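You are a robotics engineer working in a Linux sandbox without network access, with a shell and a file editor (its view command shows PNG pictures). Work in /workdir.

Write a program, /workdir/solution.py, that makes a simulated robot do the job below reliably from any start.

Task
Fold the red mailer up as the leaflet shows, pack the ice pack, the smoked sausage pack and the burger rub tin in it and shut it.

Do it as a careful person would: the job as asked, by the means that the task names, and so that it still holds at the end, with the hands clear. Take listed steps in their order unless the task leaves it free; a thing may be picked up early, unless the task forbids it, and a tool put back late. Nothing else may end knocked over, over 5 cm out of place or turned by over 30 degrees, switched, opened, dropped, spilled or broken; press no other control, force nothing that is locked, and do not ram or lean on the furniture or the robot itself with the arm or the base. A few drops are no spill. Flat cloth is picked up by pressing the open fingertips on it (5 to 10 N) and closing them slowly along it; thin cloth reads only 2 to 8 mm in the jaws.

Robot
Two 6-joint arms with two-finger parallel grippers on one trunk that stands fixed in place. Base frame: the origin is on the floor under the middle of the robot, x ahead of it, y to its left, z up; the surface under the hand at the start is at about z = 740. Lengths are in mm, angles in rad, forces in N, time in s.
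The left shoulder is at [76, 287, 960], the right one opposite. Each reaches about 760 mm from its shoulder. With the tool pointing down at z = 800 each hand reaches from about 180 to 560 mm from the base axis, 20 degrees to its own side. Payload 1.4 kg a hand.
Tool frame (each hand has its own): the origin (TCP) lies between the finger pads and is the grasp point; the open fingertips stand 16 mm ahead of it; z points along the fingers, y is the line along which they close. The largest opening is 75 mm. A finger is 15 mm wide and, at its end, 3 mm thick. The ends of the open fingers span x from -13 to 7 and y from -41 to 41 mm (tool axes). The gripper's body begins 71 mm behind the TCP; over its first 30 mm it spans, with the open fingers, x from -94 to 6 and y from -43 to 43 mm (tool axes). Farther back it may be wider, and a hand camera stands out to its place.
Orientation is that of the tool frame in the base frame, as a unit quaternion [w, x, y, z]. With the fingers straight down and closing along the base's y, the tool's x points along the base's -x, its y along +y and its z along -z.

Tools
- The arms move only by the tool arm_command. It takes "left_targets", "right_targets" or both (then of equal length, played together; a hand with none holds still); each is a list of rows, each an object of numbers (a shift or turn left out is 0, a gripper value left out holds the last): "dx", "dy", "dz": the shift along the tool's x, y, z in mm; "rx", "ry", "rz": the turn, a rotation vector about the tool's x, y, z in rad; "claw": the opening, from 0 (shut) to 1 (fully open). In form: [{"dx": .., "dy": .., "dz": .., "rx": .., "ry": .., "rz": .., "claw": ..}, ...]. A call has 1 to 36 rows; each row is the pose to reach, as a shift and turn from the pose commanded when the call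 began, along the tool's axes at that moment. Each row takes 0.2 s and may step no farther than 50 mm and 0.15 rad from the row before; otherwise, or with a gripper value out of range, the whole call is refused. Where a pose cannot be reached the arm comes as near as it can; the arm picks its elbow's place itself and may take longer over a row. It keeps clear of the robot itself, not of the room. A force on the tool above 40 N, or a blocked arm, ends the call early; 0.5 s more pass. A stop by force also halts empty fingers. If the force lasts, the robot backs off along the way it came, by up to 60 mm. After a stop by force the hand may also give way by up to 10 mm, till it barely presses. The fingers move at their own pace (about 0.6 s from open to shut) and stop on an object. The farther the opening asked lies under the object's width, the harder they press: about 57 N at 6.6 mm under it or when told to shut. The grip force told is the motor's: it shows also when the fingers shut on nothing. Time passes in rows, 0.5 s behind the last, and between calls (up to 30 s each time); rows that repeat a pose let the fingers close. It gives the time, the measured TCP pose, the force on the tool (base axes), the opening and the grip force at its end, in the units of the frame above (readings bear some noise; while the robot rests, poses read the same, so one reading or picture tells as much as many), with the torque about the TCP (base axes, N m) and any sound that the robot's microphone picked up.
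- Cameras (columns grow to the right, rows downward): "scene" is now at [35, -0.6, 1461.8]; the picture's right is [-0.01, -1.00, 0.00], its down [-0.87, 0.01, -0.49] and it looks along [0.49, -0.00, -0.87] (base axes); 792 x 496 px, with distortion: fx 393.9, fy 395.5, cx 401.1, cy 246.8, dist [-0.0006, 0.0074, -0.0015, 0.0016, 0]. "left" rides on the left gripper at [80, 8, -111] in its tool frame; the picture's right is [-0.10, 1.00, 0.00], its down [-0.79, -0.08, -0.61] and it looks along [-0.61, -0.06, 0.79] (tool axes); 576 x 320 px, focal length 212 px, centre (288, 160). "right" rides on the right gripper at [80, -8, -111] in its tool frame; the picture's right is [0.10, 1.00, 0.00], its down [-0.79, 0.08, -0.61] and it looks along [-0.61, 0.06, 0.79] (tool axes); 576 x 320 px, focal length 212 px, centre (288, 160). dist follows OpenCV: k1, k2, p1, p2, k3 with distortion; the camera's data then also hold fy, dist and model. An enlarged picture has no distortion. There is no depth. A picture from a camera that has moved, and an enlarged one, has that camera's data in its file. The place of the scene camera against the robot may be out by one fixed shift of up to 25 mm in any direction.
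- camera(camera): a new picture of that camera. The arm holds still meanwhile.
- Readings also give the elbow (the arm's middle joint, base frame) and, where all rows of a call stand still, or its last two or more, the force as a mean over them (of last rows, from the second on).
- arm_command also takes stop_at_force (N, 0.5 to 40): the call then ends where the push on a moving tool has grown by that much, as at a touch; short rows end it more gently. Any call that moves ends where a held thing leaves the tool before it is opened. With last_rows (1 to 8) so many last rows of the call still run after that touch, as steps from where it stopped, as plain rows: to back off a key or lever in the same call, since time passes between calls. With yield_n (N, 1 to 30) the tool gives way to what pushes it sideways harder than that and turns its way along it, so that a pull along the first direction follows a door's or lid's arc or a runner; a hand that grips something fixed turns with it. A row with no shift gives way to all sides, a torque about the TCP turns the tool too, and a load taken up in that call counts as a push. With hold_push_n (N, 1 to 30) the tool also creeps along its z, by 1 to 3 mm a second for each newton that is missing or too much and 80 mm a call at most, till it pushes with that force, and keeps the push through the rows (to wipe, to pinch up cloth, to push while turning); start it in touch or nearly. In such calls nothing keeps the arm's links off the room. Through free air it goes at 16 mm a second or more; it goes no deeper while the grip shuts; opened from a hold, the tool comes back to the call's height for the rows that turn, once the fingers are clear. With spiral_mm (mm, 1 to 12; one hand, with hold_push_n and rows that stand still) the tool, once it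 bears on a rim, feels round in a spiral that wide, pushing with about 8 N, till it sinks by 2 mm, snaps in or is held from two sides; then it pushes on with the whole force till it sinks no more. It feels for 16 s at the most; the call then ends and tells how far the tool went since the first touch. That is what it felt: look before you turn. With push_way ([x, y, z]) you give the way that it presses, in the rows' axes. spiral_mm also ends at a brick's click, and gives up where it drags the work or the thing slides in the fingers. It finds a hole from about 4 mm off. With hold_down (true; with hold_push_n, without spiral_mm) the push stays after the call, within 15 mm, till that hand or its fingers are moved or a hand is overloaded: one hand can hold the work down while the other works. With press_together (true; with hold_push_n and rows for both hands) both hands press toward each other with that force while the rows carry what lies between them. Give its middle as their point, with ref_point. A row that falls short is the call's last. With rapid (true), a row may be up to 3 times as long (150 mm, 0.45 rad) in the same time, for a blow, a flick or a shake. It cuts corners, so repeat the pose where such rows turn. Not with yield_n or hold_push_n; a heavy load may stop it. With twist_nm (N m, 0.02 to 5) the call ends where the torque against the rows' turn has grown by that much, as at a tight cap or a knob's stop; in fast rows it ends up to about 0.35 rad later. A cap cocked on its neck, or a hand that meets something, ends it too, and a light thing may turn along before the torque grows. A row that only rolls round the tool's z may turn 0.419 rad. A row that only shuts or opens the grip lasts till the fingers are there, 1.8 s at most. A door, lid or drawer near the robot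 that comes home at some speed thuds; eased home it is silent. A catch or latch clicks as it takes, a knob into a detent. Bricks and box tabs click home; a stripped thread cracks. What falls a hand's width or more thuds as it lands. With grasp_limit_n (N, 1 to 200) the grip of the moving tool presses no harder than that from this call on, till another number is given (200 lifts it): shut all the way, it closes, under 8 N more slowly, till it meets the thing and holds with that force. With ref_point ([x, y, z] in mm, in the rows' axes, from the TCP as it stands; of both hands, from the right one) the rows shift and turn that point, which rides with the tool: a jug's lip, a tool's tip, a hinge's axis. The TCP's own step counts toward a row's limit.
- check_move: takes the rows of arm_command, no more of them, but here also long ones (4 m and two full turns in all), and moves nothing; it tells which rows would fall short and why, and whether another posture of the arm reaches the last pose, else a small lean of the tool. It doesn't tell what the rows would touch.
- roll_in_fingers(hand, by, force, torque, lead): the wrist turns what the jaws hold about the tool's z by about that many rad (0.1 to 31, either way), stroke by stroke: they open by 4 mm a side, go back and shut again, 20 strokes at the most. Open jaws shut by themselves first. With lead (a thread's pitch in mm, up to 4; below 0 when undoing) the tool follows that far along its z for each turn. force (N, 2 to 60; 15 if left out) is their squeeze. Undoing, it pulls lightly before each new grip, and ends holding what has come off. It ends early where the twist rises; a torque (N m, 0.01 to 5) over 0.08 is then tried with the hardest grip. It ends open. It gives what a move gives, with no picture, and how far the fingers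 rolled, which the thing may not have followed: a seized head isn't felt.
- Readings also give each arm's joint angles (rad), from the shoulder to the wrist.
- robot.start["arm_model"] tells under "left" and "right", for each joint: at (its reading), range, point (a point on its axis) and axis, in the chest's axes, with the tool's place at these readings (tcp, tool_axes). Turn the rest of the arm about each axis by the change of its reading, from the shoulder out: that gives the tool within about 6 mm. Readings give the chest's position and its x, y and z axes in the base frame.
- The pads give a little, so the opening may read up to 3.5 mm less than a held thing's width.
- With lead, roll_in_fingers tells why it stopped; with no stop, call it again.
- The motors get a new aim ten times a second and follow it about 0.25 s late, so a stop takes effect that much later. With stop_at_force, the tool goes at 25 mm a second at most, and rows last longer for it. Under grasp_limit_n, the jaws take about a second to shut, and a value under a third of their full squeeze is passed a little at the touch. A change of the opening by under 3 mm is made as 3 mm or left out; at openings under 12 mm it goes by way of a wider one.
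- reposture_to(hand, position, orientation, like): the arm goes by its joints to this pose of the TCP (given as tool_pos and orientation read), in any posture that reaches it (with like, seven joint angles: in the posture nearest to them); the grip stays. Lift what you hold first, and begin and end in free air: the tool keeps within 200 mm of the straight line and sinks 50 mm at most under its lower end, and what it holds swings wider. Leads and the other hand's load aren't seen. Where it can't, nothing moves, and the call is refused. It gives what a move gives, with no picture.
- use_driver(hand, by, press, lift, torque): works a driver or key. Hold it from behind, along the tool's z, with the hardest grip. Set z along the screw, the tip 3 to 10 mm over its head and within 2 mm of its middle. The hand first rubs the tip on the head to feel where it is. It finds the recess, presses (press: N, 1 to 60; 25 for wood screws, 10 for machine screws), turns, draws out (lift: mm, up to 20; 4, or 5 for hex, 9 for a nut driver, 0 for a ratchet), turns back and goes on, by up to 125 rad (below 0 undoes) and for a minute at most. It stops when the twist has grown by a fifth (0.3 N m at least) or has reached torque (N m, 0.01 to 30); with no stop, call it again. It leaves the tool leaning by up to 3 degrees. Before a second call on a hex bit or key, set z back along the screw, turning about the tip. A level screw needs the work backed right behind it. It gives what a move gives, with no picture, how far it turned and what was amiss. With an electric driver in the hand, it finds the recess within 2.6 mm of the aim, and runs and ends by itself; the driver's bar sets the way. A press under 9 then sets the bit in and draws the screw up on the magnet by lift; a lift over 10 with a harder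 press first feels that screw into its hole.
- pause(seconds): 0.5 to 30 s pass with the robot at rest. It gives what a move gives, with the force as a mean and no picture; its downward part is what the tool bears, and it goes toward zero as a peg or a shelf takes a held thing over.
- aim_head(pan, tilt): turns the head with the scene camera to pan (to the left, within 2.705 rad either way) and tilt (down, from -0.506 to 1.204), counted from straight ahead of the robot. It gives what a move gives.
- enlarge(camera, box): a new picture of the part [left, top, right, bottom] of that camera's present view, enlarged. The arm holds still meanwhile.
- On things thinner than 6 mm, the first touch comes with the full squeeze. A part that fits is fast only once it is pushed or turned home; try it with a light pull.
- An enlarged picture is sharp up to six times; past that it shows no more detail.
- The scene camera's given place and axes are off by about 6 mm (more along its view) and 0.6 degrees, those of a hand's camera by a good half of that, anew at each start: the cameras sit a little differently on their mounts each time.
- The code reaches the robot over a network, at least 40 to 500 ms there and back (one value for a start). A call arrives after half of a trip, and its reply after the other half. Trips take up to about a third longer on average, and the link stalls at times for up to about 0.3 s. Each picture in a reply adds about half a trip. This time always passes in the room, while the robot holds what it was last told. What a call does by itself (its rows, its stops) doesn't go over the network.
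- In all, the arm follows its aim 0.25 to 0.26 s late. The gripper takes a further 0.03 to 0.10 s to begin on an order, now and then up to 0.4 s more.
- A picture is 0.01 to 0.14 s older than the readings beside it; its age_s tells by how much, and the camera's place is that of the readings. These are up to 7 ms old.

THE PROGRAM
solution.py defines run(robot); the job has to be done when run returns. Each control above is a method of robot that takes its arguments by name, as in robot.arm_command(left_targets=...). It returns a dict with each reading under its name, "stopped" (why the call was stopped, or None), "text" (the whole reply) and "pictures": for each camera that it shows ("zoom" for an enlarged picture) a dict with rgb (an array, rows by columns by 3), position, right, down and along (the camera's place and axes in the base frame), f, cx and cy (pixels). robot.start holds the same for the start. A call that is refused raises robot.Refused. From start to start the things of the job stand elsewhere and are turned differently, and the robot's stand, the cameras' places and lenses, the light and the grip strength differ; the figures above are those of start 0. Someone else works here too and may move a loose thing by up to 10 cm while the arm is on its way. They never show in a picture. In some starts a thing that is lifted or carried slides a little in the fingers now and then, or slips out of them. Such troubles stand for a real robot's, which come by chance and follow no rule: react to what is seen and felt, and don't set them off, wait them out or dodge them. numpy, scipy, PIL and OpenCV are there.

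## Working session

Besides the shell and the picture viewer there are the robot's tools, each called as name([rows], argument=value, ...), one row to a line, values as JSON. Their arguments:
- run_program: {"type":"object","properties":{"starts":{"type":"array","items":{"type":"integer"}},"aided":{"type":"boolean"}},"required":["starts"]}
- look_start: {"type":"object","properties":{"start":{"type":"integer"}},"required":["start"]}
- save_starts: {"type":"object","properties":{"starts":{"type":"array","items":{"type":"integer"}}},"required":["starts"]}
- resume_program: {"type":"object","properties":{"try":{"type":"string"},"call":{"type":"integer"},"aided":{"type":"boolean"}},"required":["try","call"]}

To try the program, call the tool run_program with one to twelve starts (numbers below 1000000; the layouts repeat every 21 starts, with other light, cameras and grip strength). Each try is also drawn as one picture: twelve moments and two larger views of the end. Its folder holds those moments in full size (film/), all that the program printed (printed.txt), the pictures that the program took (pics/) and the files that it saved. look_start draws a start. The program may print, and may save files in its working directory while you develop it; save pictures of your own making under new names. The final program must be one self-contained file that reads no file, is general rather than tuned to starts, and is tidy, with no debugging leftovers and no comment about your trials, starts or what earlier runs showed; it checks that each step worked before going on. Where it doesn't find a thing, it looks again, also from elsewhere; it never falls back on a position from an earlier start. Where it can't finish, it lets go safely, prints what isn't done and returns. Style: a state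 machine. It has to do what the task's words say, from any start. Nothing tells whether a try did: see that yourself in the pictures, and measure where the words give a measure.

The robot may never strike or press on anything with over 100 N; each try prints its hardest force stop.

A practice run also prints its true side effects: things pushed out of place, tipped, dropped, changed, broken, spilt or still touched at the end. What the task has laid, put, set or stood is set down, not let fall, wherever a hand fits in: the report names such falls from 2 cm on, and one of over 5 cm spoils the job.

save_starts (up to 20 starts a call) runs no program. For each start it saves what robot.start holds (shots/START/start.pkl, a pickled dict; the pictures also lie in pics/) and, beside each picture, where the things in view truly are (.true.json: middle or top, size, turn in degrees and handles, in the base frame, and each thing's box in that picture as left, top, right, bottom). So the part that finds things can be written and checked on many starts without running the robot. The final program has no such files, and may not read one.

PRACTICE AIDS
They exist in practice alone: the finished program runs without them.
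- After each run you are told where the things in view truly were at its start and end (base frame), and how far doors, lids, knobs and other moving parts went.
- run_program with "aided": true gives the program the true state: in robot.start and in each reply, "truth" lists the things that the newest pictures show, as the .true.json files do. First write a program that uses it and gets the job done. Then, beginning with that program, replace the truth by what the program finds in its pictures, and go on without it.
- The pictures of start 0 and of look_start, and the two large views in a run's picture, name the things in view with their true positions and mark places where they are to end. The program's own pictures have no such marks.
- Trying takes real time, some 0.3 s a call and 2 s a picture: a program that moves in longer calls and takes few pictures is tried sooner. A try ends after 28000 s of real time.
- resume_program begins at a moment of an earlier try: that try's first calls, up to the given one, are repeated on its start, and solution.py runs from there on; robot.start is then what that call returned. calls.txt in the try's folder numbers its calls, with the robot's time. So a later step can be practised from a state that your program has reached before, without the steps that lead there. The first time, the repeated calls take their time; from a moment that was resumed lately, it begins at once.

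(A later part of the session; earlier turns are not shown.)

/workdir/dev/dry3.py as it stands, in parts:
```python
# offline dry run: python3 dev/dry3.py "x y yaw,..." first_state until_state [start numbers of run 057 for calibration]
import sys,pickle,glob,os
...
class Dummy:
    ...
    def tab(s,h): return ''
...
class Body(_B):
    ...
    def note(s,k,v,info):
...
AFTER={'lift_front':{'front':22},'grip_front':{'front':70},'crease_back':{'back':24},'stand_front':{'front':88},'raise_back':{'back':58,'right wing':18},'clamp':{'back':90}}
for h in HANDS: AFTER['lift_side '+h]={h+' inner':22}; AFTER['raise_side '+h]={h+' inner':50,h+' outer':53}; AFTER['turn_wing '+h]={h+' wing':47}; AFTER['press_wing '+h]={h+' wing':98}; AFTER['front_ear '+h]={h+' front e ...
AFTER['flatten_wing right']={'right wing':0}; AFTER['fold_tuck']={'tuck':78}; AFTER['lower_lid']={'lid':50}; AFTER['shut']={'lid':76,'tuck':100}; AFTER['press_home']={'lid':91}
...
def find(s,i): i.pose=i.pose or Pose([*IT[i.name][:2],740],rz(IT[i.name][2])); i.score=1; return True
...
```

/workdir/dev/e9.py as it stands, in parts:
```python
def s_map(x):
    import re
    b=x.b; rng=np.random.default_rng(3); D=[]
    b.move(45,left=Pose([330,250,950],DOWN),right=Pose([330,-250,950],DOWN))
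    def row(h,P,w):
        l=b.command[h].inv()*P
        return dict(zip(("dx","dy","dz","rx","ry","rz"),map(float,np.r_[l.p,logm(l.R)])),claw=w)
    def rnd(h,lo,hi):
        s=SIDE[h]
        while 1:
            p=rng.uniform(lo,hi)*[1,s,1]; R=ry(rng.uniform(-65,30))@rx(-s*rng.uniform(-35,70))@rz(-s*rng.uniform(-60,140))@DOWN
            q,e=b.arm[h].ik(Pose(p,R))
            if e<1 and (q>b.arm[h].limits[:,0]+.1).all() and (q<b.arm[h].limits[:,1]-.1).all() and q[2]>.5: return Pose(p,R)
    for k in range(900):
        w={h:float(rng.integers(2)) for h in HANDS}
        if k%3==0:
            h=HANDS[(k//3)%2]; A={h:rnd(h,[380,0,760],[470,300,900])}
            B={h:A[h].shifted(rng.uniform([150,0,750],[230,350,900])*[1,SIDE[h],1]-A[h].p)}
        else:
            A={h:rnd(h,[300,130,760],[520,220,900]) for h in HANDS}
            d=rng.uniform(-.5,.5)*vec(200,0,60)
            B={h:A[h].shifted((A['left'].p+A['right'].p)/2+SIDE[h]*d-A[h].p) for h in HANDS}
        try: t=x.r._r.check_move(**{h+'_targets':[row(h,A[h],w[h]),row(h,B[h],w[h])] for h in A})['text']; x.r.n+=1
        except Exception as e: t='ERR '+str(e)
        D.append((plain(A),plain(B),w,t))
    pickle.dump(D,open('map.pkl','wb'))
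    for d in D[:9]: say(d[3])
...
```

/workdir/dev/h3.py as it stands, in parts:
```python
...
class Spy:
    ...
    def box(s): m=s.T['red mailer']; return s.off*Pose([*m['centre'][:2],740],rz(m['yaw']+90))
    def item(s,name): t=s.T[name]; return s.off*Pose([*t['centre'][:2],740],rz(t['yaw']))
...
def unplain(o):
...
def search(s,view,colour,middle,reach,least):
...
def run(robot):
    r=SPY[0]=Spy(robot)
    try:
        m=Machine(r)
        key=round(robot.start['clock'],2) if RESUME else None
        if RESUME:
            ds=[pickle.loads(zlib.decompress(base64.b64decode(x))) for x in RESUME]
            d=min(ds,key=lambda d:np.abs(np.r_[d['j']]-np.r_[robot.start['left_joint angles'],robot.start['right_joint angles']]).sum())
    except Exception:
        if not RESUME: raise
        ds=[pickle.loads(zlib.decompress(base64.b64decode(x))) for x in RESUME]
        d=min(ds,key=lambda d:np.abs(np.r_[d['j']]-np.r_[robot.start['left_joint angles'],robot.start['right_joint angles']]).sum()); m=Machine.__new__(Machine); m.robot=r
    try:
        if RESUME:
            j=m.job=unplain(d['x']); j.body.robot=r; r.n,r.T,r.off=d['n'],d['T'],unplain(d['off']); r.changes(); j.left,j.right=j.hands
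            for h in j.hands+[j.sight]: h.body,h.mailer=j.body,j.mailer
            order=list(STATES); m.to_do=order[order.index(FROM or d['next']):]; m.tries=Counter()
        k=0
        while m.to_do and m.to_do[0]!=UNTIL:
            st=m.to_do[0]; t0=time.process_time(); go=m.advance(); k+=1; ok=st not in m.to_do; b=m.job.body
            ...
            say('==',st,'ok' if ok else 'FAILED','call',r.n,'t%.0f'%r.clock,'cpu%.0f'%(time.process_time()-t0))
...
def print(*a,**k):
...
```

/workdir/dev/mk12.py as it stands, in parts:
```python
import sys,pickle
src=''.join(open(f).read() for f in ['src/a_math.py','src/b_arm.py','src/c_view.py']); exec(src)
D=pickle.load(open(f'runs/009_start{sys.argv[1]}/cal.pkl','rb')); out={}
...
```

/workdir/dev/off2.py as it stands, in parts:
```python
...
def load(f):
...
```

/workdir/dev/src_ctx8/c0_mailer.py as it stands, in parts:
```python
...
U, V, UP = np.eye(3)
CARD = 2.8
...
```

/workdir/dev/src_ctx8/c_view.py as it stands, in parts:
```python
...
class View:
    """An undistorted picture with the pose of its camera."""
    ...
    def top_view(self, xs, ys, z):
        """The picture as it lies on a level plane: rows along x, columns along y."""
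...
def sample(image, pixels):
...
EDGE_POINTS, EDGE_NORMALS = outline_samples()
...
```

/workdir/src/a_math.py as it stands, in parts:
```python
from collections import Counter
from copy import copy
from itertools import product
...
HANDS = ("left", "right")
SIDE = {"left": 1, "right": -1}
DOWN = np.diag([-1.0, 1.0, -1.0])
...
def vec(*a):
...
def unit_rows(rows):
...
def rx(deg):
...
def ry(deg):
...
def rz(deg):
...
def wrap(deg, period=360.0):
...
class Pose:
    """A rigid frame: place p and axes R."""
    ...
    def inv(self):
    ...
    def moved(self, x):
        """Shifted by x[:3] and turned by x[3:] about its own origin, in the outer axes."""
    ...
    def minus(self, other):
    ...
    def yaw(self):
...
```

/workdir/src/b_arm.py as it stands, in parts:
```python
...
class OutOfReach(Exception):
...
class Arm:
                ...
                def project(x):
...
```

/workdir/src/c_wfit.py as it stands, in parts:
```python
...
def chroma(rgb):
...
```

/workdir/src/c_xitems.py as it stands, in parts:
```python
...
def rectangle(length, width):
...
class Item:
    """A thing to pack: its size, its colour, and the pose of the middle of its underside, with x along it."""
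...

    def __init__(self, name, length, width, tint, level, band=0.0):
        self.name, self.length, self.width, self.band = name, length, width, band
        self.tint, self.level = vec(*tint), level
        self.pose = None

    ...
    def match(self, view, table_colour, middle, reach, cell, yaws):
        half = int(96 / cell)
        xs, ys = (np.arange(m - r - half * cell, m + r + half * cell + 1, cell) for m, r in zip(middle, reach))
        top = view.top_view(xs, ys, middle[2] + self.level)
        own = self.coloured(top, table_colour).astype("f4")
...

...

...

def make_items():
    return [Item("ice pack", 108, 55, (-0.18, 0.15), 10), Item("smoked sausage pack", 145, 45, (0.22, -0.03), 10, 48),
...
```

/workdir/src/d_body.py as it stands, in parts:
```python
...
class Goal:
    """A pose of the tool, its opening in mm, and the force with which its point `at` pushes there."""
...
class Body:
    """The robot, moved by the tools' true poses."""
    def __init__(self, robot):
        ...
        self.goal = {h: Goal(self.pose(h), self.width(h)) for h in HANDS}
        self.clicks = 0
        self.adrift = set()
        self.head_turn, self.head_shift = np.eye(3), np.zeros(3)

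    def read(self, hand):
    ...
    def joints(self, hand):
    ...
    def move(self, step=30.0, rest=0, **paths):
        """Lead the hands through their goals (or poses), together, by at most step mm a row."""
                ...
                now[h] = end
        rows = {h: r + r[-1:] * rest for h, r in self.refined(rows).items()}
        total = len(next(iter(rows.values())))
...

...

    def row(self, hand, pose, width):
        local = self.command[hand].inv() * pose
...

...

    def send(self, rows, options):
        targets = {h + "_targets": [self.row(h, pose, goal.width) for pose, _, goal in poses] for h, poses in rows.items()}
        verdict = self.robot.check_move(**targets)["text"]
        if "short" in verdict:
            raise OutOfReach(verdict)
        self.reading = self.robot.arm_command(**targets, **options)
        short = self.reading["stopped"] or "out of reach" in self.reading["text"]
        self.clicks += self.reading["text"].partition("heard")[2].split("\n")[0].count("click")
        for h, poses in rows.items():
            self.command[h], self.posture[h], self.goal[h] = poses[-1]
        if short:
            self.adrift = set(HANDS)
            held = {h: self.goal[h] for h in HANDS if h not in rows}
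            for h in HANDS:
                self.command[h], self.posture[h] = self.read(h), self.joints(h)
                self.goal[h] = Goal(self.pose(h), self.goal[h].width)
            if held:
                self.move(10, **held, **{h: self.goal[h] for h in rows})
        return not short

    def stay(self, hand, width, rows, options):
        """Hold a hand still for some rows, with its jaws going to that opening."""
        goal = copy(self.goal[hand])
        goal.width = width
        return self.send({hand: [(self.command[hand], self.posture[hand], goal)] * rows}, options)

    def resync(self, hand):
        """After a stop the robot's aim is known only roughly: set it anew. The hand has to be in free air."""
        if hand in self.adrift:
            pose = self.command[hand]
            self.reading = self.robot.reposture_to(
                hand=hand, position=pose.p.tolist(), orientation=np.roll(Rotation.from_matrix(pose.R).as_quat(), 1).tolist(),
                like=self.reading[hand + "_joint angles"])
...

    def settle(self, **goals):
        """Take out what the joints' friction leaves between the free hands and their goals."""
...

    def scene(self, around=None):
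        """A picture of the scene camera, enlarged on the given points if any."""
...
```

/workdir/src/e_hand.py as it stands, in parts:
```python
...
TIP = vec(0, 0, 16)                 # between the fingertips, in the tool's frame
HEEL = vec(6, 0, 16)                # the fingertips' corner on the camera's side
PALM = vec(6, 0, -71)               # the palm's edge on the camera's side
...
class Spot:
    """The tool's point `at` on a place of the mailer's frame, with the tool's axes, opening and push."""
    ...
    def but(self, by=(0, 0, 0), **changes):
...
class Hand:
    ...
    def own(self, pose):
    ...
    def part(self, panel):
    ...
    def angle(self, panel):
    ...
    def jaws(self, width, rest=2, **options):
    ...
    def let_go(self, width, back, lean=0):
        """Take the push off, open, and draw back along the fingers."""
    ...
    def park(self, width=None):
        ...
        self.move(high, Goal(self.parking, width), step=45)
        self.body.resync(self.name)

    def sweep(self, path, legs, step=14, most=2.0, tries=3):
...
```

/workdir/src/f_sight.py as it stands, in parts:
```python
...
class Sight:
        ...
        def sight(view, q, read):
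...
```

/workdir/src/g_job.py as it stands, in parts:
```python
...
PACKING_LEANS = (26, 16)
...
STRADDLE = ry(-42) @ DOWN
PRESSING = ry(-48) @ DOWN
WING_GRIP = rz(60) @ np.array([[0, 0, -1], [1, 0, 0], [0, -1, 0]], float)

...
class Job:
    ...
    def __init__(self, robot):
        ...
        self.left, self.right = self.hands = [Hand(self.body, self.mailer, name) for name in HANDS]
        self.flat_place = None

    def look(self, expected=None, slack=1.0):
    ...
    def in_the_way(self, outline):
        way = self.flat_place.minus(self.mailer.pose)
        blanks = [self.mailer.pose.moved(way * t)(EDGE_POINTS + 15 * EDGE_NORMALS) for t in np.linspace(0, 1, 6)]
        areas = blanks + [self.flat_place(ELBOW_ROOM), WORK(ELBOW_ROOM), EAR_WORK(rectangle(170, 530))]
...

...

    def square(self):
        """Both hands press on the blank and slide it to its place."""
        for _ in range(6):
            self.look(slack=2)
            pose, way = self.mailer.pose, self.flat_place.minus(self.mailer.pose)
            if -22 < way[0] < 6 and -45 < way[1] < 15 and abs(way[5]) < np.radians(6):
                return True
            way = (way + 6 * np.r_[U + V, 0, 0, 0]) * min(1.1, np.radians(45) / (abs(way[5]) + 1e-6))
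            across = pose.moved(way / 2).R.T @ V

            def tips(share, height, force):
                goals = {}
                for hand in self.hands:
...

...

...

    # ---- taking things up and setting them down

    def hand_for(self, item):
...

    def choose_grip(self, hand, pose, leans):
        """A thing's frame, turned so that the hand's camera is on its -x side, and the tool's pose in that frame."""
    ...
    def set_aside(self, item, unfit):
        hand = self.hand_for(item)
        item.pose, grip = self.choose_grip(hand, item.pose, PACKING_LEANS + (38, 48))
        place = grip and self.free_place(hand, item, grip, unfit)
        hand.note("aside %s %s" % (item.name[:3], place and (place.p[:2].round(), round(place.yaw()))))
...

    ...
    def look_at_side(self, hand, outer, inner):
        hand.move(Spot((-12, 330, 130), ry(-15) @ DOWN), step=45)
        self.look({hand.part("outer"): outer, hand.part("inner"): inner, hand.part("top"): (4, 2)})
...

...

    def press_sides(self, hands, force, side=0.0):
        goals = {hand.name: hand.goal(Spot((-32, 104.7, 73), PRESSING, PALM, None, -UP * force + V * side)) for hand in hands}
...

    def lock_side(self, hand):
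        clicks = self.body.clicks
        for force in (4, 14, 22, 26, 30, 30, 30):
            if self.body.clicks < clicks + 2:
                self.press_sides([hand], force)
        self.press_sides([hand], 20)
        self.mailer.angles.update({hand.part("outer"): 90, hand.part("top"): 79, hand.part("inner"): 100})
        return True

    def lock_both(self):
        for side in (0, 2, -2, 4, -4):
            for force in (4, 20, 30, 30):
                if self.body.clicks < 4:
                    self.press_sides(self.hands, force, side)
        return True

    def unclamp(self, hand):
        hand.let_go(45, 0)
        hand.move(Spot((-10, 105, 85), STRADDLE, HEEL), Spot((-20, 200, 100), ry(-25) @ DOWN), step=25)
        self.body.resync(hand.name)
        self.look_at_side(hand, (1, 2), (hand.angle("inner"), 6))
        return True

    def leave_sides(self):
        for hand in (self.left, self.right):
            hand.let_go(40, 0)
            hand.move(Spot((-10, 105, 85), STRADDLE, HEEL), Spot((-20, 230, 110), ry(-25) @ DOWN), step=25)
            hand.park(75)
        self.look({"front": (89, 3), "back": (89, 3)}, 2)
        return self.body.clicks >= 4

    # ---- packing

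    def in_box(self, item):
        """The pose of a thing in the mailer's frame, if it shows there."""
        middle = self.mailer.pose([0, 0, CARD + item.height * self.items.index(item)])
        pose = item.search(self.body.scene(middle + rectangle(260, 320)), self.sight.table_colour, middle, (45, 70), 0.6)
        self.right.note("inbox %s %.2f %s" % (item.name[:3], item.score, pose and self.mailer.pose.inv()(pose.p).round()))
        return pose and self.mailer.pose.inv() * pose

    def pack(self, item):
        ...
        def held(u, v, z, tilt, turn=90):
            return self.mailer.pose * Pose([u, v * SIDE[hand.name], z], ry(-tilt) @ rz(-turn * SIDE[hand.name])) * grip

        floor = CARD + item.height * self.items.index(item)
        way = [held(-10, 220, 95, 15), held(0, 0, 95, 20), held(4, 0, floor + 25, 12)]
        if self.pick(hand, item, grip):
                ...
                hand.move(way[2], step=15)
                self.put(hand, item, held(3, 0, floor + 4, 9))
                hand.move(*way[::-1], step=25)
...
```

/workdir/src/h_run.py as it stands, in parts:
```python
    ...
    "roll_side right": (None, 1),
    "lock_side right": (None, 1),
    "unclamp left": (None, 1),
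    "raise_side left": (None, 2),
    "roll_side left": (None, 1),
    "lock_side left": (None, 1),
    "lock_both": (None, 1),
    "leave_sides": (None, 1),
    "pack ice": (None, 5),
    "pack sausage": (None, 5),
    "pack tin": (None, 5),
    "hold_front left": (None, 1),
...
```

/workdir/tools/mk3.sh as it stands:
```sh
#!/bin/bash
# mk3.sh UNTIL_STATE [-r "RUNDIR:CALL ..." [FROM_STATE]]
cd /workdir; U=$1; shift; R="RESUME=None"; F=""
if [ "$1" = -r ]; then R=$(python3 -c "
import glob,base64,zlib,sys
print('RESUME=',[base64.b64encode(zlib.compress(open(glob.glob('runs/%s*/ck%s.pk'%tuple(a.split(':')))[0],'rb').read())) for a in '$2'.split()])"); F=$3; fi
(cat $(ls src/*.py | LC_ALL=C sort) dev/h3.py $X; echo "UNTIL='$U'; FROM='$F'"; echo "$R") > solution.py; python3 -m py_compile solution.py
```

```bash
cd /workdir; cat dev/off2.py; ls runs/058_start14 | tail -30 | tr '\n' ' '; grep -n "reposture" runs/058_start14/calls.txt | head -5 | cut -c1-200; grep -B1 -A1 "reposture" runs/058_start14/calls.txt | head -12 | cut -c1-150; sed -n '/== leave_sides/,$p' runs/058_start14/log.txt | cut -c1-170 | head -40
```

```text
import sys,pickle,glob,os
W='/workdir/'; _cwd=os.getcwd(); os.chdir('/tmp')
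for f in sorted(glob.glob(W+'src/*.py'))+[W+'dev/h3.py',W+'dev/coll.py',W+'dev/chk.py']: exec(compile(open(f).read(),f[9:],'exec'))
os.chdir(_cwd)
START=pickle.load(open(W+'shots/5/start.pkl','rb')); ARMS={h:Arm(h,START) for h in HANDS}
def load(f):
    d=unplain(pickle.load(open(f[:-4]+'.pkl','rb'))); v=View(cv2.imread(f[:-4]+'.jpg')[...,::-1].copy(),d[1],d[2],d[0])
    return v,d[3],d[4],d[6]
def line(im,v,P,c,closed=False): cv2.polylines(im,[np.round(v.project(np.asarray(P,float))*8).astype('i4')],closed,c,1,cv2.LINE_AA,3)
ck311.pk ck332.pk ck357.pk ck368.pk ck379.pk ck400.pk ck406.pk ck436.pk ck443.pk ck472.pk ck498.pk ck518.pk ck530.pk ck561.pk ck589.pk ck609.pk ck632.pk ck670.pk ck712.pk ck722.pk ck732.pk ck742.pk ck752.pk ck81.pk film film.png log.txt pics printed.txt solution.py 527:527 518.7 s reposture_to
620:620 603.5 s reposture_to
631:631 613.5 s reposture_to
526 517.9 s arm_command
527 518.7 s reposture_to
528 518.8 s check_move
--
619 602.6 s arm_command
620 603.5 s reposture_to
621 603.6 s check_move
--
630 612.6 s arm_command
631 613.5 s reposture_to
632 613.6 s enlarge
== leave_sides ok call 632 t614 cpu0
633 look d1.0,-0.5,-0.1 LFear-6 LBear-7 RFear-6 RBear-8 ag1.00 | 
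634 search ice 1.28 d3,-0,-1 @474,-397,164
640 search ice 1.05 d4,-2,0 @475,-399,165
640 r over 1.05 [ 2. -2.] at 41,381,66 err 4,1,4 F -0,1,1 w75/0 | 
648 r picked at 65,393,9 err 2,0,2 F -1,0,1 w55/15 | 
660 r placed at -1,1,17 err -2,1,4 F 2,-3,3 w55/15 | ice@385,-20,16,-86 t10
669 look d0.8,0.5,-0.2 LFear-7 LBear-7 RFear-6 RBear-8 ag1.00 | ice@385,-21,12,-86 t0
670 search ice 1.20 d2,3,1 @387,-19,95
670 r inbox ice 1.20 [ 2. -7.  3.] at -149,485,244 err 0,-2,-0 F -2,-2,-2 w75/0 | 
== pack ice ok call 670 t649 cpu1
671 look d0.7,0.5,-0.2 LFear-7 LBear-7 RFear-6 RBear-8 ag1.00 | 
672 search smo 1.27 d2,-0,2 @397,379,15
678 search smo 1.09 d7,2,2 @402,381,15
678 l over 1.09 [5. 1.] at 11,385,63 err 1,0,1 F 0,-1,1 w75/0 | 
690 l picked at 42,392,7 err 1,-1,0 F -0,-0,1 w42/10 | 
702 l placed at -1,2,31 err -3,2,-0 F -1,-1,2 w42/9 | smo@383,0,33,-87 t9
711 look d0.7,0.5,-0.2 LFear-7 LBear-7 RFear-6 RBear-8 ag1.00 | smo@383,0,30,-86 t0
712 search smo 0.36  
712 r inbox smo 0.36 None at -149,486,245 err 0,-1,0 F 0,-1,-0 w75/0 | 
== pack sausage FAILED call 712 t685 cpu1
713 look d0.7,0.5,-0.2 LFear-7 LBear-7 RFear-8 RBear-8 ag1.00 | 
714 search smo 0.70  
716 search smo 0.70  
718 search smo 0.69  
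720 search smo 0.69  
== pack sausage FAILED call 722 t693 cpu1
723 look d0.7,0.5,-0.2 LFear-7 LBear-7 RFear-8 RBear-8 ag1.00 | 
724 search smo 0.70  
726 search smo 0.70  
728 search smo 0.69  
730 search smo 0.67  
== pack sausage FAILED call 732 t701 cpu1
733 look d0.7,0.6,-0.2 LFear-7 LBear-7 RFear-8 RBear-8 ag1.00 | 
734 search smo 0.69  
736 search smo 0.70  
738 search smo 0.69  
740 search smo 0.67  
== pack sausage FAILED call 742 t708 cpu1
743 look d0.7,0.3,-0.2 LFear-7 LBear-7 RFear-8 RBear-8 ag1.00 | 
```

```bash
cd /workdir; sed -n 1,75p src/c_view.py
```

```text
# ---------------------------------------------------------------- pictures

class View:
    """An undistorted picture with the pose of its camera."""

    def __init__(self, rgb, f, centre, pose):
        self.rgb, self.f, self.centre, self.pose = rgb, np.asarray(f, float), np.asarray(centre, float), pose

    @classmethod
    def of(cls, picture):
        rgb, f = picture["rgb"], (picture["f"], picture.get("fy", picture["f"]))
        centre = (picture["cx"], picture["cy"])
        if picture.get("dist") is not None:
            K = np.array([[f[0], 0, centre[0] - 0.5], [0, f[1], centre[1] - 0.5], [0, 0, 1]])
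            rgb = cv2.undistort(rgb, K, np.asarray(picture["dist"], float))
        axes = np.array([picture["right"], picture["down"], picture["along"]]).T
        return cls(rgb, f, centre, Pose(picture["position"], Rotation.from_matrix(axes).as_matrix()))

    def at(self, pose):
        return View(self.rgb, self.f, self.centre, pose)

    def depth(self, points):
        return (points - self.pose.p) @ self.pose.R[:, 2]

    def project(self, points):
        local = (points - self.pose.p) @ self.pose.R
        return local[..., :2] / np.maximum(local[..., 2:], 1.0) * self.f + self.centre - 0.5

    def on_plane(self, pixels, z):
        flat = (np.asarray(pixels, float) + 0.5 - self.centre) / self.f
        rays = np.concatenate([flat, np.ones_like(flat[..., :1])], -1) @ self.pose.R.T
        return self.pose.p + rays * (z - self.pose.p[2]) / rays[..., 2:]

    def top_view(self, xs, ys, z):
        """The picture as it lies on a level plane: rows along x, columns along y."""
        X, Y = np.meshgrid(xs, ys, indexing="ij")
        points = np.stack([X, Y, np.full(X.shape, z)], -1)
        pixels = self.project(points).astype("f4")
        pixels[self.depth(points) < 10] = -10
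        return cv2.remap(self.rgb, pixels[..., 0], pixels[..., 1], cv2.INTER_LINEAR)


def redness(rgb):
    rgb = rgb.astype("f4")
    return (rgb[..., 0] - rgb[..., 1]) / (rgb[..., 0] + rgb[..., 1] + 20)


def sample(image, pixels):
    return map_coordinates(image, [pixels[..., 1], pixels[..., 0]], order=1, cval=np.nan)


# ---------------------------------------------------------------- the flat blank
# Mailer frame: origin in the middle of the floor, on the table; x to the lid, y to the left.

HALF_OUTLINE = [
    (325.7, 0), (325.7, 70), (324, 78.4), (319.3, 85.6), (312.1, 90.4), (303.7, 92.1), (264.5, 92.1),
    (264.5, 97.5), (256.6, 97.5), (236.8, 155.8), (192, 155.8), (174, 145.5), (159.5, 134.3), (146, 120),
    (139.5, 107.5), (137.8, 97.5), (134.9, 97.5), (134.9, 105), (132.7, 105), (130, 142), (116.7, 167.2),
    (74.5, 167.2), (70, 163), (70, 107), (67.9, 107), (67.9, 176.9), (63.5, 176.9), (60.4, 248.8),
    (-60.4, 248.8), (-63.5, 176.9), (-67.9, 176.9), (-67.9, 107), (-70, 107), (-70, 163), (-74.5, 167.2),
    (-116.7, 167.2), (-130, 142), (-132.7, 105), (-134.1, 105), (-134.1, 11), (-127, 8), (-123.5, 0)]
OUTLINE = np.array(HALF_OUTLINE + [(x, -y) for x, y in HALF_OUTLINE[-2:0:-1]], float)


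def outline_samples():
    """Points along the blank's free edges, and the way out of the card at each."""
    points, normals = [], []
    for a, b in zip(OUTLINE, np.roll(OUTLINE, -1, 0)):
        length = np.linalg.norm(b - a)
        if length < 7:
            continue
        along = (b - a) / length
        for t in np.linspace(2.5, length - 2.5, int(length / 5)):
```

```bash
cd /workdir; cat > /tmp/c.py <<'E'
exec(open('/workdir/dev/off2.py').read()); print=_print
def ld(f):
    d=unplain(pickle.load(open(f+'.pkl','rb'))); return View(cv2.imread(f+'.jpg')[...,::-1].copy(),d['f'],d['centre'],d['pose']),d
ims=[]
for f,z in (('runs/058_start14/0712_smo',776),('runs/058_start14/0670_ice',760)):
    v,d=ld(f); m=d['middle']; print(d['colour'],m,d['true'].p)
    xs=np.arange(m[0]+100,m[0]-100,-1.); ys=np.arange(m[1]+130,m[1]-130,-1.); top=v.top_view(xs,ys,z); ims.append(cv2.resize(top,None,fx=2,fy=2))
    for name,p in (('band',(0,15)),('band2',(0,-18)),('flank',(0,45)),('flank',(0,-50)),('ice',(28,0)),('floor',(45,60)),('floor',(0,90))):
        c=top[100-p[0]-2:100-p[0]+3,130-p[1]-2:130-p[1]+3].reshape(-1,3).mean(0); print(name,c,chroma(c).round(2).tolist())
cv2.imwrite('/tmp/a.png',np.hstack(ims)[...,::-1])
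E
python3 /tmp/c.py
```

```text
[ 99. 123. 117.] [385.3 -12.  760.8] [383.6  -0.5 740. ]
band [197.6 189.5 173.6] [0.009999999776482582, -0.029999999329447746]
band2 [53.2 17.  13.6] [0.38999998569488525, -0.03999999910593033]
flank [91.9 57.5 58.4] [0.1599999964237213, 0.0]
flank [71.4 27.7 24.5] [0.33000001311302185, -0.019999999552965164]
ice [92.8 38.3 38.5] [0.30000001192092896, 0.0]
floor [56.6 20.6 21.2] [0.33000001311302185, 0.009999999776482582]
floor [51.2 20.1 20. ] [0.3100000023841858, -0.0]
[ 99. 123. 117.] [385.3 -12.  742.8] [385.5 -21.5 740. ]
band [167.2 197.1 230. ] [-0.05000000074505806, 0.05000000074505806]
band2 [102.2 157.  210.4] [-0.10999999940395355, 0.10999999940395355]
flank [ 42.8 110.6 180.6] [-0.20000000298023224, 0.20000000298023224]
flank [ 57.8 133.  204.2] [-0.1899999976158142, 0.18000000715255737]
ice [92.6 41.  47.6] [0.27000001072883606, 0.029999999329447746]
floor [92.2 37.2 37.2] [0.3100000023841858, 0.0]
floor [85.2 35.2 35.2] [0.30000001192092896, 0.0]
```

View /tmp/a.png

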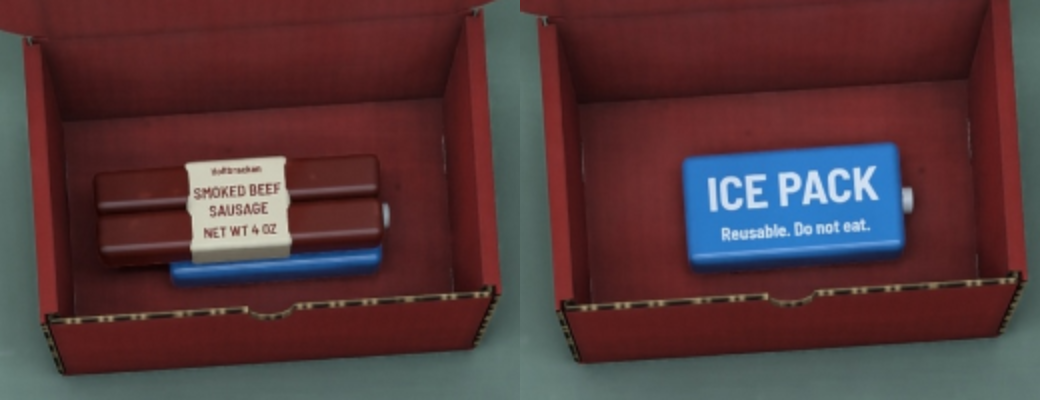

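```bash
cd /workdir; cat > /tmp/e.py <<'E'
import re
def sub(f,a,b,cnt=1):
    s=open(f).read(); assert s.count(a)>=1,(f,a); open(f,'w').write(s.replace(a,b) if cnt==0 else s.replace(a,b,cnt))
def between(f,a,b,new):
    s=open(f).read(); i=s.index(a); j=s.index(b,i) if b else len(s); open(f,'w').write(s[:i]+new+s[j:])
E
cat > /tmp/e1.py <<'E'
exec(open('/tmp/e.py').read())
f='src/d_body.py'
sub(f,"        self.adrift = set()\n","")
between(f,"        rows = {h: r + r[-1:] * rest","    def row(",'''        return self.play({h: r + r[-1:] * rest for h, r in rows.items()}, options)

    def stay(self, hand, width, rows, options):
        """Hold a hand still for some rows, with its jaws going to that opening."""
        goal = copy(self.goal[hand])
        goal.width = width
        return self.play({hand: [(self.command[hand], self.posture[hand], goal)] * rows}, options)

    def play(self, rows, options):
        """Send the rows. Card that shifts in the jaws stops a call too; the rest of its rows then follow."""
        rows, stops = self.refined(rows, 48), 0
        while any(rows.values()):
            done = 36
            if not self.send({h: r[:done] for h, r in rows.items()}, options):
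                shifted, stops = re.search(r"row (\\d+).*left the tool", self.stopped), stops + 1
                if not shifted or stops > 4:
                    return False
                done = int(shifted[1]) - 1
            rows = self.refined({h: r[done:] for h, r in rows.items()}, 48 if done == 36 else 10)
        return True

    def refined(self, rows, first_step):
        """The rows, with more of them wherever a step would be too long for the robot."""
        last, fine, step = dict(self.command), {h: [] for h in rows}, first_step
        for together in zip(*rows.values()):
            ways = {h: row[0].minus(last[h]) for h, row in zip(rows, together)}
            count = int(max(max(np.linalg.norm(w[:3]) / step, np.linalg.norm(w[3:]) / 0.145) for w in ways.values())) + 1
            for h, (aim, q, goal) in zip(rows, together):
                fine[h] += [(last[h].moved(ways[h] * k / count), q, goal) for k in range(1, count + 1)]
                last[h], step = aim, 48
        return fine

''')
between(f,"    def send(","    def settle(",'''    def send(self, rows, options):
        """One call. A stop takes the push off both hands, so the hand that holds the work is pressed down again."""
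        targets = {h + "_targets": [self.row(h, pose, goal.width) for pose, _, goal in poses] for h, poses in rows.items()}
        if any(np.abs(pose.minus(self.command[h])).max() > 1e-3 for h in rows for pose, _, _ in rows[h]):
            verdict = self.robot.check_move(**targets)["text"]
            if "short" in verdict:
                raise OutOfReach(verdict)
        reply = self.reading = self.robot.arm_command(**targets, **options)
        self.clicks += reply["text"].partition("heard")[2].split("\\n")[0].count("click")
        for h, poses in rows.items():
            self.command[h], self.posture[h], self.goal[h] = poses[-1]
        if not reply["stopped"] and "out of reach" not in reply["text"]:
            return True
        held = {h: self.goal[h] for h in HANDS if h not in rows}
        for h in HANDS:
            self.resync(h)
        if held:
            self.move(10, **held, **{h: self.goal[h] for h in rows})
        self.stopped = reply["stopped"] or ""
        return False

    def resync(self, hand):
        """After a stop the robot's aim is known only roughly: set it to where the hand is."""
        pose = self.command[hand] = self.read(hand)
        self.posture[hand], self.goal[hand] = self.joints(hand), Goal(self.pose(hand), self.goal[hand].width)
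        with suppress(self.robot.Refused):
            self.reading = self.robot.reposture_to(
                hand=hand, position=pose.p.tolist(), orientation=np.roll(Rotation.from_matrix(pose.R).as_quat(), 1).tolist(),
                like=self.reading[hand + "_joint angles"])

''')
sub(f,"        self.clicks = 0\n",'        self.clicks, self.stopped = 0, ""\n')
sub('src/a_math.py',"from collections import Counter\n","import re\nfrom collections import Counter\nfrom contextlib import suppress\n")
sub('src/e_hand.py',"        self.body.resync(self.name)\n","")
f='src/g_job.py'
between(f,"    def press_sides(","    # ---- packing",'''    def lock_side(self, hand):
        """The jaws keep the tabs over their slots while the palm presses the wall's top down, till they click."""
        def press(force, side=0.0, rest=2):
            hand.move(ON_SIDE.but(force=V * side - UP * force), step=5, rest=rest)
            hand.note("press %d %d %s" % (force, side, self.body.robot.tab(hand.name)), PALM)

        clicks = self.body.clicks
        hand.move(ON_SIDE.but(UP * 10), step=8)
        for side in (0, -2, 2):
            press(8)
            for width in (16, 12.4, 9.2):
                hand.jaws(width, 3)
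                hand.note("jaws " + self.body.robot.tab(hand.name), PALM)
            for force, rest in ((16, 2), (24, 2), (30, 28), (30, 35), (20, 0), (30, 30)):
                if self.body.clicks == clicks:
                    press(force, side, rest)
            if self.body.clicks > clicks:
                break
        press(16)
        return True

    def leave_side(self, hand):
        """Let go of a side wall, and see that it stays."""
        self.unstraddle(hand)
        self.look({hand.part("outer"): (80, 16), hand.part("top"): (79, 3), hand.part("inner"): (100, 12)}, 1.5)
        return hand.angle("outer") > 80

    def unstraddle(self, hand):
        hand.let_go(42, 0)
        hand.move(Spot((-10, 105, 85), STRADDLE, HEEL), step=25)
        hand.move(BESIDE, step=35)

    def hold_side(self, hand):
        hand.move(ON_SIDE.but((0, 0, 75), width=42), step=35)
        hand.settle()
        hand.move(ON_SIDE.but(UP * 10), step=15)
        hand.move(ON_SIDE.but(width=13, force=-UP * 20), step=5, rest=1)
        hand.note("holds", PALM)
        return True

    def unclamp(self, hand):
        self.unstraddle(hand)
        self.look_at_side(hand, (1, 2), (hand.angle("inner"), 6))
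        return True

    def leave_sides(self):
        self.unstraddle(self.right)
        for hand in self.hands:
            hand.park(75)
        angles = self.look({"front": (89, 3), "back": (89, 3)}, 2)
        return min(angles[hand.part("outer")] for hand in self.hands) > 80

''')
sub(f,"PRESSING = ry(-48) @ DOWN\n","ON_SIDE = Spot((-32, 104.7, 72), ry(-48) @ DOWN, PALM, lever=PALM - V * 7)\nBESIDE = Spot((-12, 330, 130), ry(-15) @ DOWN)\n")
sub(f,"hand.move(Spot((-12, 330, 130), ry(-15) @ DOWN), step=45)","hand.move(BESIDE, step=45)")
between(f,"    def square(self):","            across =",'''    def square(self):
        """Both hands press on the blank and slide it to its place. It follows them only in part."""
        place = self.flat_place.shifted(369 - self.flat_place.p[0], 0, 0)
        for _ in range(10):
            self.look(slack=2)
            pose = self.mailer.pose
            way, turn = place.p - pose.p, wrap(place.yaw() - pose.yaw())
            if -20 < way[0] < 5 and abs(way[1]) < 45 and pose.p[1] > -95 and abs(turn) < 10:
                return True
            way = 1.15 * (way + 6 * U - vec(15, 35, 0) * (abs(turn) > 25))
            way = np.r_[way, 0, 0, np.radians(np.clip(1.6 * turn, -40, 40))]
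''')
between(f,"            def tips(share","    # ---- taking things",'''            def tips(share, height, force, pull=0):
                goals = {}
                for hand in self.hands:
                    first, tip, last = (pose.moved(way * t)(45 * U + SIDE[hand.name] * 110 * across) for t in (0, share, 1))
                    R = hand.own(Pose(UP, rz(np.interp(pose.p[0], (290, 350), (5, 35))) @ rx(-45) @ DOWN)).R
                    goals[hand.name] = Goal(Pose(tip + UP * height - R @ TIP, R), 0, pull * unit_rows(last - first) - UP * force, TIP)
                return goals

            def go(step, *stages):
                self.body.move(step, **{h: [tips(*stage)[h] for stage in stages] for h in HANDS}, grasp_limit_n=200)

            go(45, (0, 110, 0), (0, 25, 0))
            go(10, (0, 5, 0), (0, 5, 6))
            go(12, *[(share, 5, 6, 3) for share in (0.25, 0.5, 0.75, 1)])
            go(12, (0.95, 5, 0), (0.95, 30, 0))
            for hand in self.hands:
                hand.park()
            self.mailer.pose = pose.moved(way * np.repeat([0.85, 0.7], 3))
        return False

''')
sub(f,"""        blanks = [self.mailer.pose.moved(way * t)(EDGE_POINTS + 15 * EDGE_NORMALS) for""","""        margin = 15 + 15 * abs(way[5])
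        blanks = [self.mailer.pose.moved(way * t)(EDGE_POINTS + margin * EDGE_NORMALS) for""")
f='src/h_run.py'
between(f,'    "lock_side right"','    "pack ice"','''    "lock_side right": (None, 1),
    "leave_side right": ("roll_side right", 3),
    "hold_side right": (None, 1),
    "unclamp left": (None, 1),
    "raise_side left": (None, 2),
    "roll_side left": (None, 1),
    "lock_side left": (None, 1),
    "leave_side left": ("roll_side left", 3),
    "leave_sides": (None, 1),
''')
sub('dev/dry3.py',"AFTER['raise_side '+h]=","AFTER['leave_side '+h]={h+' outer':90}; AFTER['raise_side '+h]=")
E
python3 /tmp/e1.py; python3 dev/dry3.py "386 0 0" clamp "pack ice" 2>&1 | cut -c1-200;  python3 dev/dry3.py "384 -9 -83,455 -21 -52,285 -121 17,414 54 -3" square lift_front 2>&1 | cut -c1-200
```

```text
box 386 0 0 cal None
   clamp : r behind joint=4(r4)
   clamp : look joint=2(r4)
  rows 542 calls 104
box 384 -9 -83 cal None
  rows 253 calls 25
box 455 -21 -52 cal None
  rows 196 calls 19
box 285 -121 17 cal None
  rows 74 calls 7
box 414 54 -3 cal None
  rows 70 calls 7
```

```bash
cd /workdir; cat > /tmp/c.py <<'E'
exec(open('/workdir/dev/off2.py').read()); print=_print
def ld(f):
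    d=unplain(pickle.load(open(f+'.pkl','rb'))); return View(cv2.imread(f+'.jpg')[...,::-1].copy(),d['f'],d['centre'],d['pose']),d
I={i.name[:3]:i for i in make_items()}
for f in sorted(glob.glob('runs/058*/0*_[isb][cmu][eor].jpg')):
    v,d=ld(f[:-4])
    if v.pose.p[2]>1200 or d['true'] is None: continue
    it=I[f[-7:-4]]; out=[]; t=d['true']
    if t.R[:,0]@(t.p-v.pose.p)<0: t=t*Pose(np.zeros(3),rz(180))
    for lv in (10,14,18):
        it.level=lv; p=it.search(v,d['colour'],d['middle'],(60,60),0.3); out.append('%s %.2f'%(t.inv()(p.p)[:2].round(),it.score))
    print(f[9:-4],t.inv()(v.pose.p).round(),*out)
E
python3 /tmp/c.py
```

```text
Traceback (most recent call last):
  File "/tmp/c.py", line 11, in <module>
    it.level=lv; p=it.search(v,d['colour'],d['middle'],(60,60),0.3); out.append('%s %.2f'%(t.inv()(p.p)[:2].round(),it.score))
                   ~~~~~~~~~^^^^^^^^^^^^^^^^^^^^^^^^^^^^^^^^^^^^^^^
  File "dev/h3.py", line 86, in search
    if p is not None and s.name in r.T: b=r.item(s.name); t='d%s,%.0f'%(fmt((p.p-b.p)[:2]),wrap(p.yaw()-b.yaw(),180))
                                   ^^^
AttributeError: 'NoneType' object has no attribute 'T'
```

```bash
cd /workdir; cat >> dev/off2.py <<'E'
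Item.search=_search; print=_print
def ld(f):
    d=unplain(pickle.load(open(f+'.pkl','rb'))); return View(cv2.imread(f+'.jpg')[...,::-1].copy(),d['f'],d['centre'],d['pose']),d
E
python3 /tmp/c.py
```

```text
start14/0094_ice [-154.  -11.  145.] [11.  0.] 0.97 [ 5. -0.] 1.03 [-1. -1.] 1.05
start14/0130_smo [-121.    2.  161.] [6. 0.] 1.15 [3. 1.] 1.13 [-0.  0.] 1.08
start14/0640_ice [-152.   -2.  147.] [ 5. -1.] 1.04 [-1. -2.] 1.07 [-6. -1.] 1.08
start14/0678_smo [-145.    1.  139.] [ 8. -0.] 1.11 [ 3. -0.] 1.09 [-2. -1.] 1.05
start18/0094_smo [-155.    5.  146.] [ 5. -1.] 1.11 [ 0. -0.] 1.08 [-3.  0.] 1.07
start3/0094_smo [-151.    7.  139.] [ 7. -1.] 1.14 [ 1. -1.] 1.11 [-1. -1.] 1.08
start3/0129_bur [-150.   -7.  141.] [ 2. -1.] 0.88 [-3. -2.] 0.88 [-6. -2.] 0.86
start5/0094_ice [-162.   -3.  147.] [-3.  5.] 1.00 [-7.  5.] 1.04 [-12.   4.] 1.04
start5/0129_bur [-160.   -8.  145.] [ 4. -3.] 0.99 [-1. -3.] 1.00 [-6. -3.] 0.99
```

```bash
cd /workdir; cat > /tmp/e1.py <<'E'
exec(open('/tmp/e.py').read())
f='src/c_xitems.py'
sub(f,"tint, level, band=0.0):","tint, band=0.0):")
sub(f,"""        self.tint, self.level = vec(*tint), level
        self.pose = None""","""        self.tint, self.pose = vec(*tint), None""")
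sub(f,"middle[2] + self.level","middle[2] + 0.75 * self.height")
between(f,"def make_items",None,'''class Band(Item):
    """The pale band round the sausages, which shows in the red box where they do not."""

    def coloured(self, rgb, table_colour):
        return (np.abs(chroma(rgb) - self.tint) < (0.09, 0.06)).all(-1) & (rgb.sum(-1) > 150)


def make_items():
    return [Item("ice pack", 108, 55, (-0.18, 0.15)), Item("smoked sausage pack", 145, 45, (0.22, -0.03), 48),
            Item("burger rub tin", 85, 54, (-0.25, -0.18))]
''')
f='src/g_job.py'
between(f,"    def in_box(","        hand = self.hand_for(item)\n        item.pose, grip = self.choose_grip(hand, item.pose, PACKING_LEANS)\n        if grip is None",'''    def level(self, item):
        return CARD + item.height * self.items.index(item)

    def in_box(self, item):
        """Whether a thing shows in the box. The next one is laid on it."""
        middle = self.mailer.pose(UP * self.level(item))
        mark = Band(item.name, item.band, item.width, (0.02, -0.035)) if item.band else item
        pose = mark.search(self.body.scene(middle + rectangle(260, 320)), self.sight.table_colour, middle, (40, 66), 0.6)
        self.right.note("inbox %s %.2f %s" % (item.name[:3], mark.score, pose and self.mailer.pose.inv()(pose.p).round()))
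        if pose is not None:
            self.stack = np.clip(self.mailer.pose.inv()(pose.p), (-8, -8, 0), (16, 8, 0))
        return pose is not None

    def pack(self, item):
        self.look()
        if not self.sight.find(item):
            return self.in_box(item)
''')
sub(f,"""            return self.mailer.pose * Pose([u, v * SIDE[hand.name], z], ry(-tilt) @ rz(-turn * SIDE[hand.name])) * grip

        floor = CARD + item.height * self.items.index(item)
        way = [held(-10, 220, 95, 15), held(0, 0, 95, 20), held(4, 0, floor + 25, 12)]""","""            place = self.stack + (u, v * SIDE[hand.name], z)
            return self.mailer.pose * Pose(place, ry(-tilt) @ rz(-turn * SIDE[hand.name])) * grip

        floor = self.level(item)
        way = [held(-14, 220, 95, 15), held(-4, 0, 95, 20), held(0, 0, floor + 25, 12)]""")
sub(f,"held(3, 0, floor + 4, 9)","held(-1, 0, floor + 4, 9)")
sub(f,"        self.flat_place = None\n","        self.flat_place, self.stack = None, 4 * U\n")
sub('dev/h3.py',"j.body.robot=r;","j.body.robot=r; j.__dict__.setdefault('stack',4*U);")
E
python3 /tmp/e1.py; cat > /tmp/c.py <<'E'
exec(open('/workdir/dev/off2.py').read())
for f in ('runs/058_start14/0712_smo','runs/058_start14/0670_ice'):
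    v,d=ld(f); b=Band('x',48,45,(0.02,-0.035)); m=d['middle']*1; m[2]=760.8; p=b.search(v,d['colour'],m,(40,66),0.); print(b.score,p.p,d['true'].p)
for f in sorted(glob.glob('runs/058*/0*_smo.jpg')):
    v,d=ld(f[:-4])
    if d['true'] is None or v.pose.p[2]<1200: continue
    c=sample3=np.array([sample(v.rgb[...,k].astype('f4'),v.project(d['true'](rectangle(20,20))+UP*18)) for k in range(3)]).T
    print(f[9:],c.mean(0),chroma(c.mean(0)).round(2).tolist())
E
python3 /tmp/c.py | awk '!s[substr($1,1,7)]++'; tools/mk3.sh "hold_front left" -r "058_start13:401 058_start3:538 058_start5:476"
```

```text
1.24417 [381.3  -1.  760.8] [383.6  -0.5 740. ]
0.30238152 [372.3  12.  760.8] [385.5 -21.5 740. ]
start13/0084_smo.jpg [250.5 224.7 195.5] [0.03999999910593033, -0.03999999910593033]
start14/0084_smo.jpg [214.9 203.6 187.9] [0.019999999552965164, -0.029999999329447746]
start18/0084_smo.jpg [251.4 242.3 229.8] [0.009999999776482582, -0.019999999552965164]
start3/0084_smo.jpg [245.3 231.9 206.5] [0.019999999552965164, -0.03999999910593033]
start5/0084_smo.jpg [237.8 213.5 193.2] [0.03999999910593033, -0.029999999329447746]
```

```bash
cd /workdir
tools/mk3.sh end -r "058_start13:401 058_start3:538 058_start5:476"
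```

```text
(no output)
```

resume_program(try="runs/058_start13", call=401, aided=true)

```text
start 13: the program ran to its end; ended at 878 s after 418 calls; force stops 0; side effects: order box front is still touched; picture: runs/061_start13/film.png
truly, at the start (base frame, mm): red mailer middle [410.0, -80.0, 741.0], turned -82.0 degrees; ice pack middle [637.0, -331.0, 749.0], turned -68.0 degrees; red mailer inside top [414.0, -79.0, 743.0], turned -82.0 degrees; smoked sausage pack middle [450.0, 380.0, 749.0], turned -35.0 degrees; burger rub tin middle [344.0, -413.0, 749.0], turned -50.0 degrees; red mailer right front ear middle [331.0, -227.0, 741.0], turned to -0.0 degrees (shut 90.0, open 0.0); red mailer right outer wall middle [430.0, -221.0, 741.0], turned to 0.0 degrees (shut 90.0, open 0.0); red mailer right wall top middle [435.0, -258.0, 741.0], turned to 0.0 degrees (shut 90.0, open 0.0); red mailer front wall middle [311.0, -94.0, 741.0], turned to 0.0 degrees (shut 90.0, open 0.0); red mailer right inner wall middle [440.0, -294.0, 741.0], turned to 0.0 degrees (shut 90.0, open 0.0); red mailer left front ear middle [293.0, 40.0, 741.0], turned to -0.0 degrees (shut 90.0, open 0.0); red mailer left outer wall middle [390.0, 61.0, 741.0], turned to 0.0 degrees (shut 90.0, open 0.0); red mailer left wall top middle [384.0, 98.0, 741.0], turned to 0.0 degrees (shut 90.0, open 0.0); red mailer left inner wall middle [379.0, 135.0, 741.0], turned to 0.0 degrees (shut 90.0, open 0.0); red mailer right back ear middle [527.0, -199.0, 741.0], turned to 0.0 degrees (shut 90.0, open 0.0); red mailer back wall middle [510.0, -66.0, 741.0], turned to -0.0 degrees (shut 90.0, open 0.0)
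truly, at the end (base frame, mm): red mailer middle [396.0, -1.0, 742.0], turned -89.0 degrees; ice pack middle [397.0, 2.0, 752.0], turned 92.0 degrees; red mailer inside top [400.0, -1.0, 743.0], turned -89.0 degrees; smoked sausage pack middle [389.0, 3.0, 770.0], turned -88.0 degrees; burger rub tin middle [383.0, -3.0, 788.0], turned 92.0 degrees; red mailer front wall middle [329.0, -2.0, 775.0], turned to 89.8 degrees (shut 90.0, open 0.0); red mailer left wall top middle [394.0, 105.0, 810.0], turned to 79.2 degrees (shut 90.0, open 0.0); red mailer left inner wall middle [394.0, 101.0, 777.0], turned to 100.1 degrees (shut 90.0, open 0.0); red mailer left outer wall middle [394.0, 108.0, 776.0], turned to 89.7 degrees (shut 90.0, open 0.0); red mailer back wall middle [462.0, 1.0, 776.0], turned to 90.2 degrees (shut 90.0, open 0.0); red mailer lid middle [463.0, 1.0, 874.0], turned to -0.9 degrees (shut 90.0, open 0.0); red mailer left lid wing middle [461.0, 123.0, 876.0], turned to 0.1 degrees (shut 90.0, open 0.0); red mailer right front ear middle [361.0, -106.0, 774.0], turned to 89.6 degrees (shut 90.0, open 0.0); red mailer right inner wall middle [398.0, -102.0, 776.0], turned to 89.7 degrees (shut 90.0, open 0.0); red mailer right wall top middle [398.0, -106.0, 810.0], turned to 89.7 degrees (shut 90.0, open 0.0); red mailer right outer wall middle [398.0, -109.0, 776.0], turned to 89.6 degrees (shut 90.0, open 0.0)
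truly, parts that move: red mailer right front ear turns from 90 (shut) to 0 (open) degrees: -0 at the start, -0 to 97.4 on the way, 89.6 at the end; red mailer right outer wall turns from 90 (shut) to 0 (open) degrees: 0 at the start, 0 to 90.4 on the way, 89.6 at the end; red mailer right wall top turns from 90 (shut) to 0 (open) degrees: 0 at the start, 0 to 91.3 on the way, 89.7 at the end; red mailer front wall turns from 90 (shut) to 0 (open) degrees: 0 at the start, 0 to 92 on the way, 89.8 at the end; red mailer right inner wall turns from 90 (shut) to 0 (open) degrees: 0 at the start, 0 to 138.6 on the way, 89.7 at the end; red mailer left front ear turns from 90 (shut) to 0 (open) degrees: -0 at the start, -0 to 90.7 on the way, 89.6 at the end; red mailer left outer wall turns from 90 (shut) to 0 (open) degrees: 0 at the start, 0 to 90.4 on the way, 89.7 at the end; red mailer left wall top turns from 90 (shut) to 0 (open) degrees: 0 at the start, -1 to 80.5 on the way, 79.2 at the end
```

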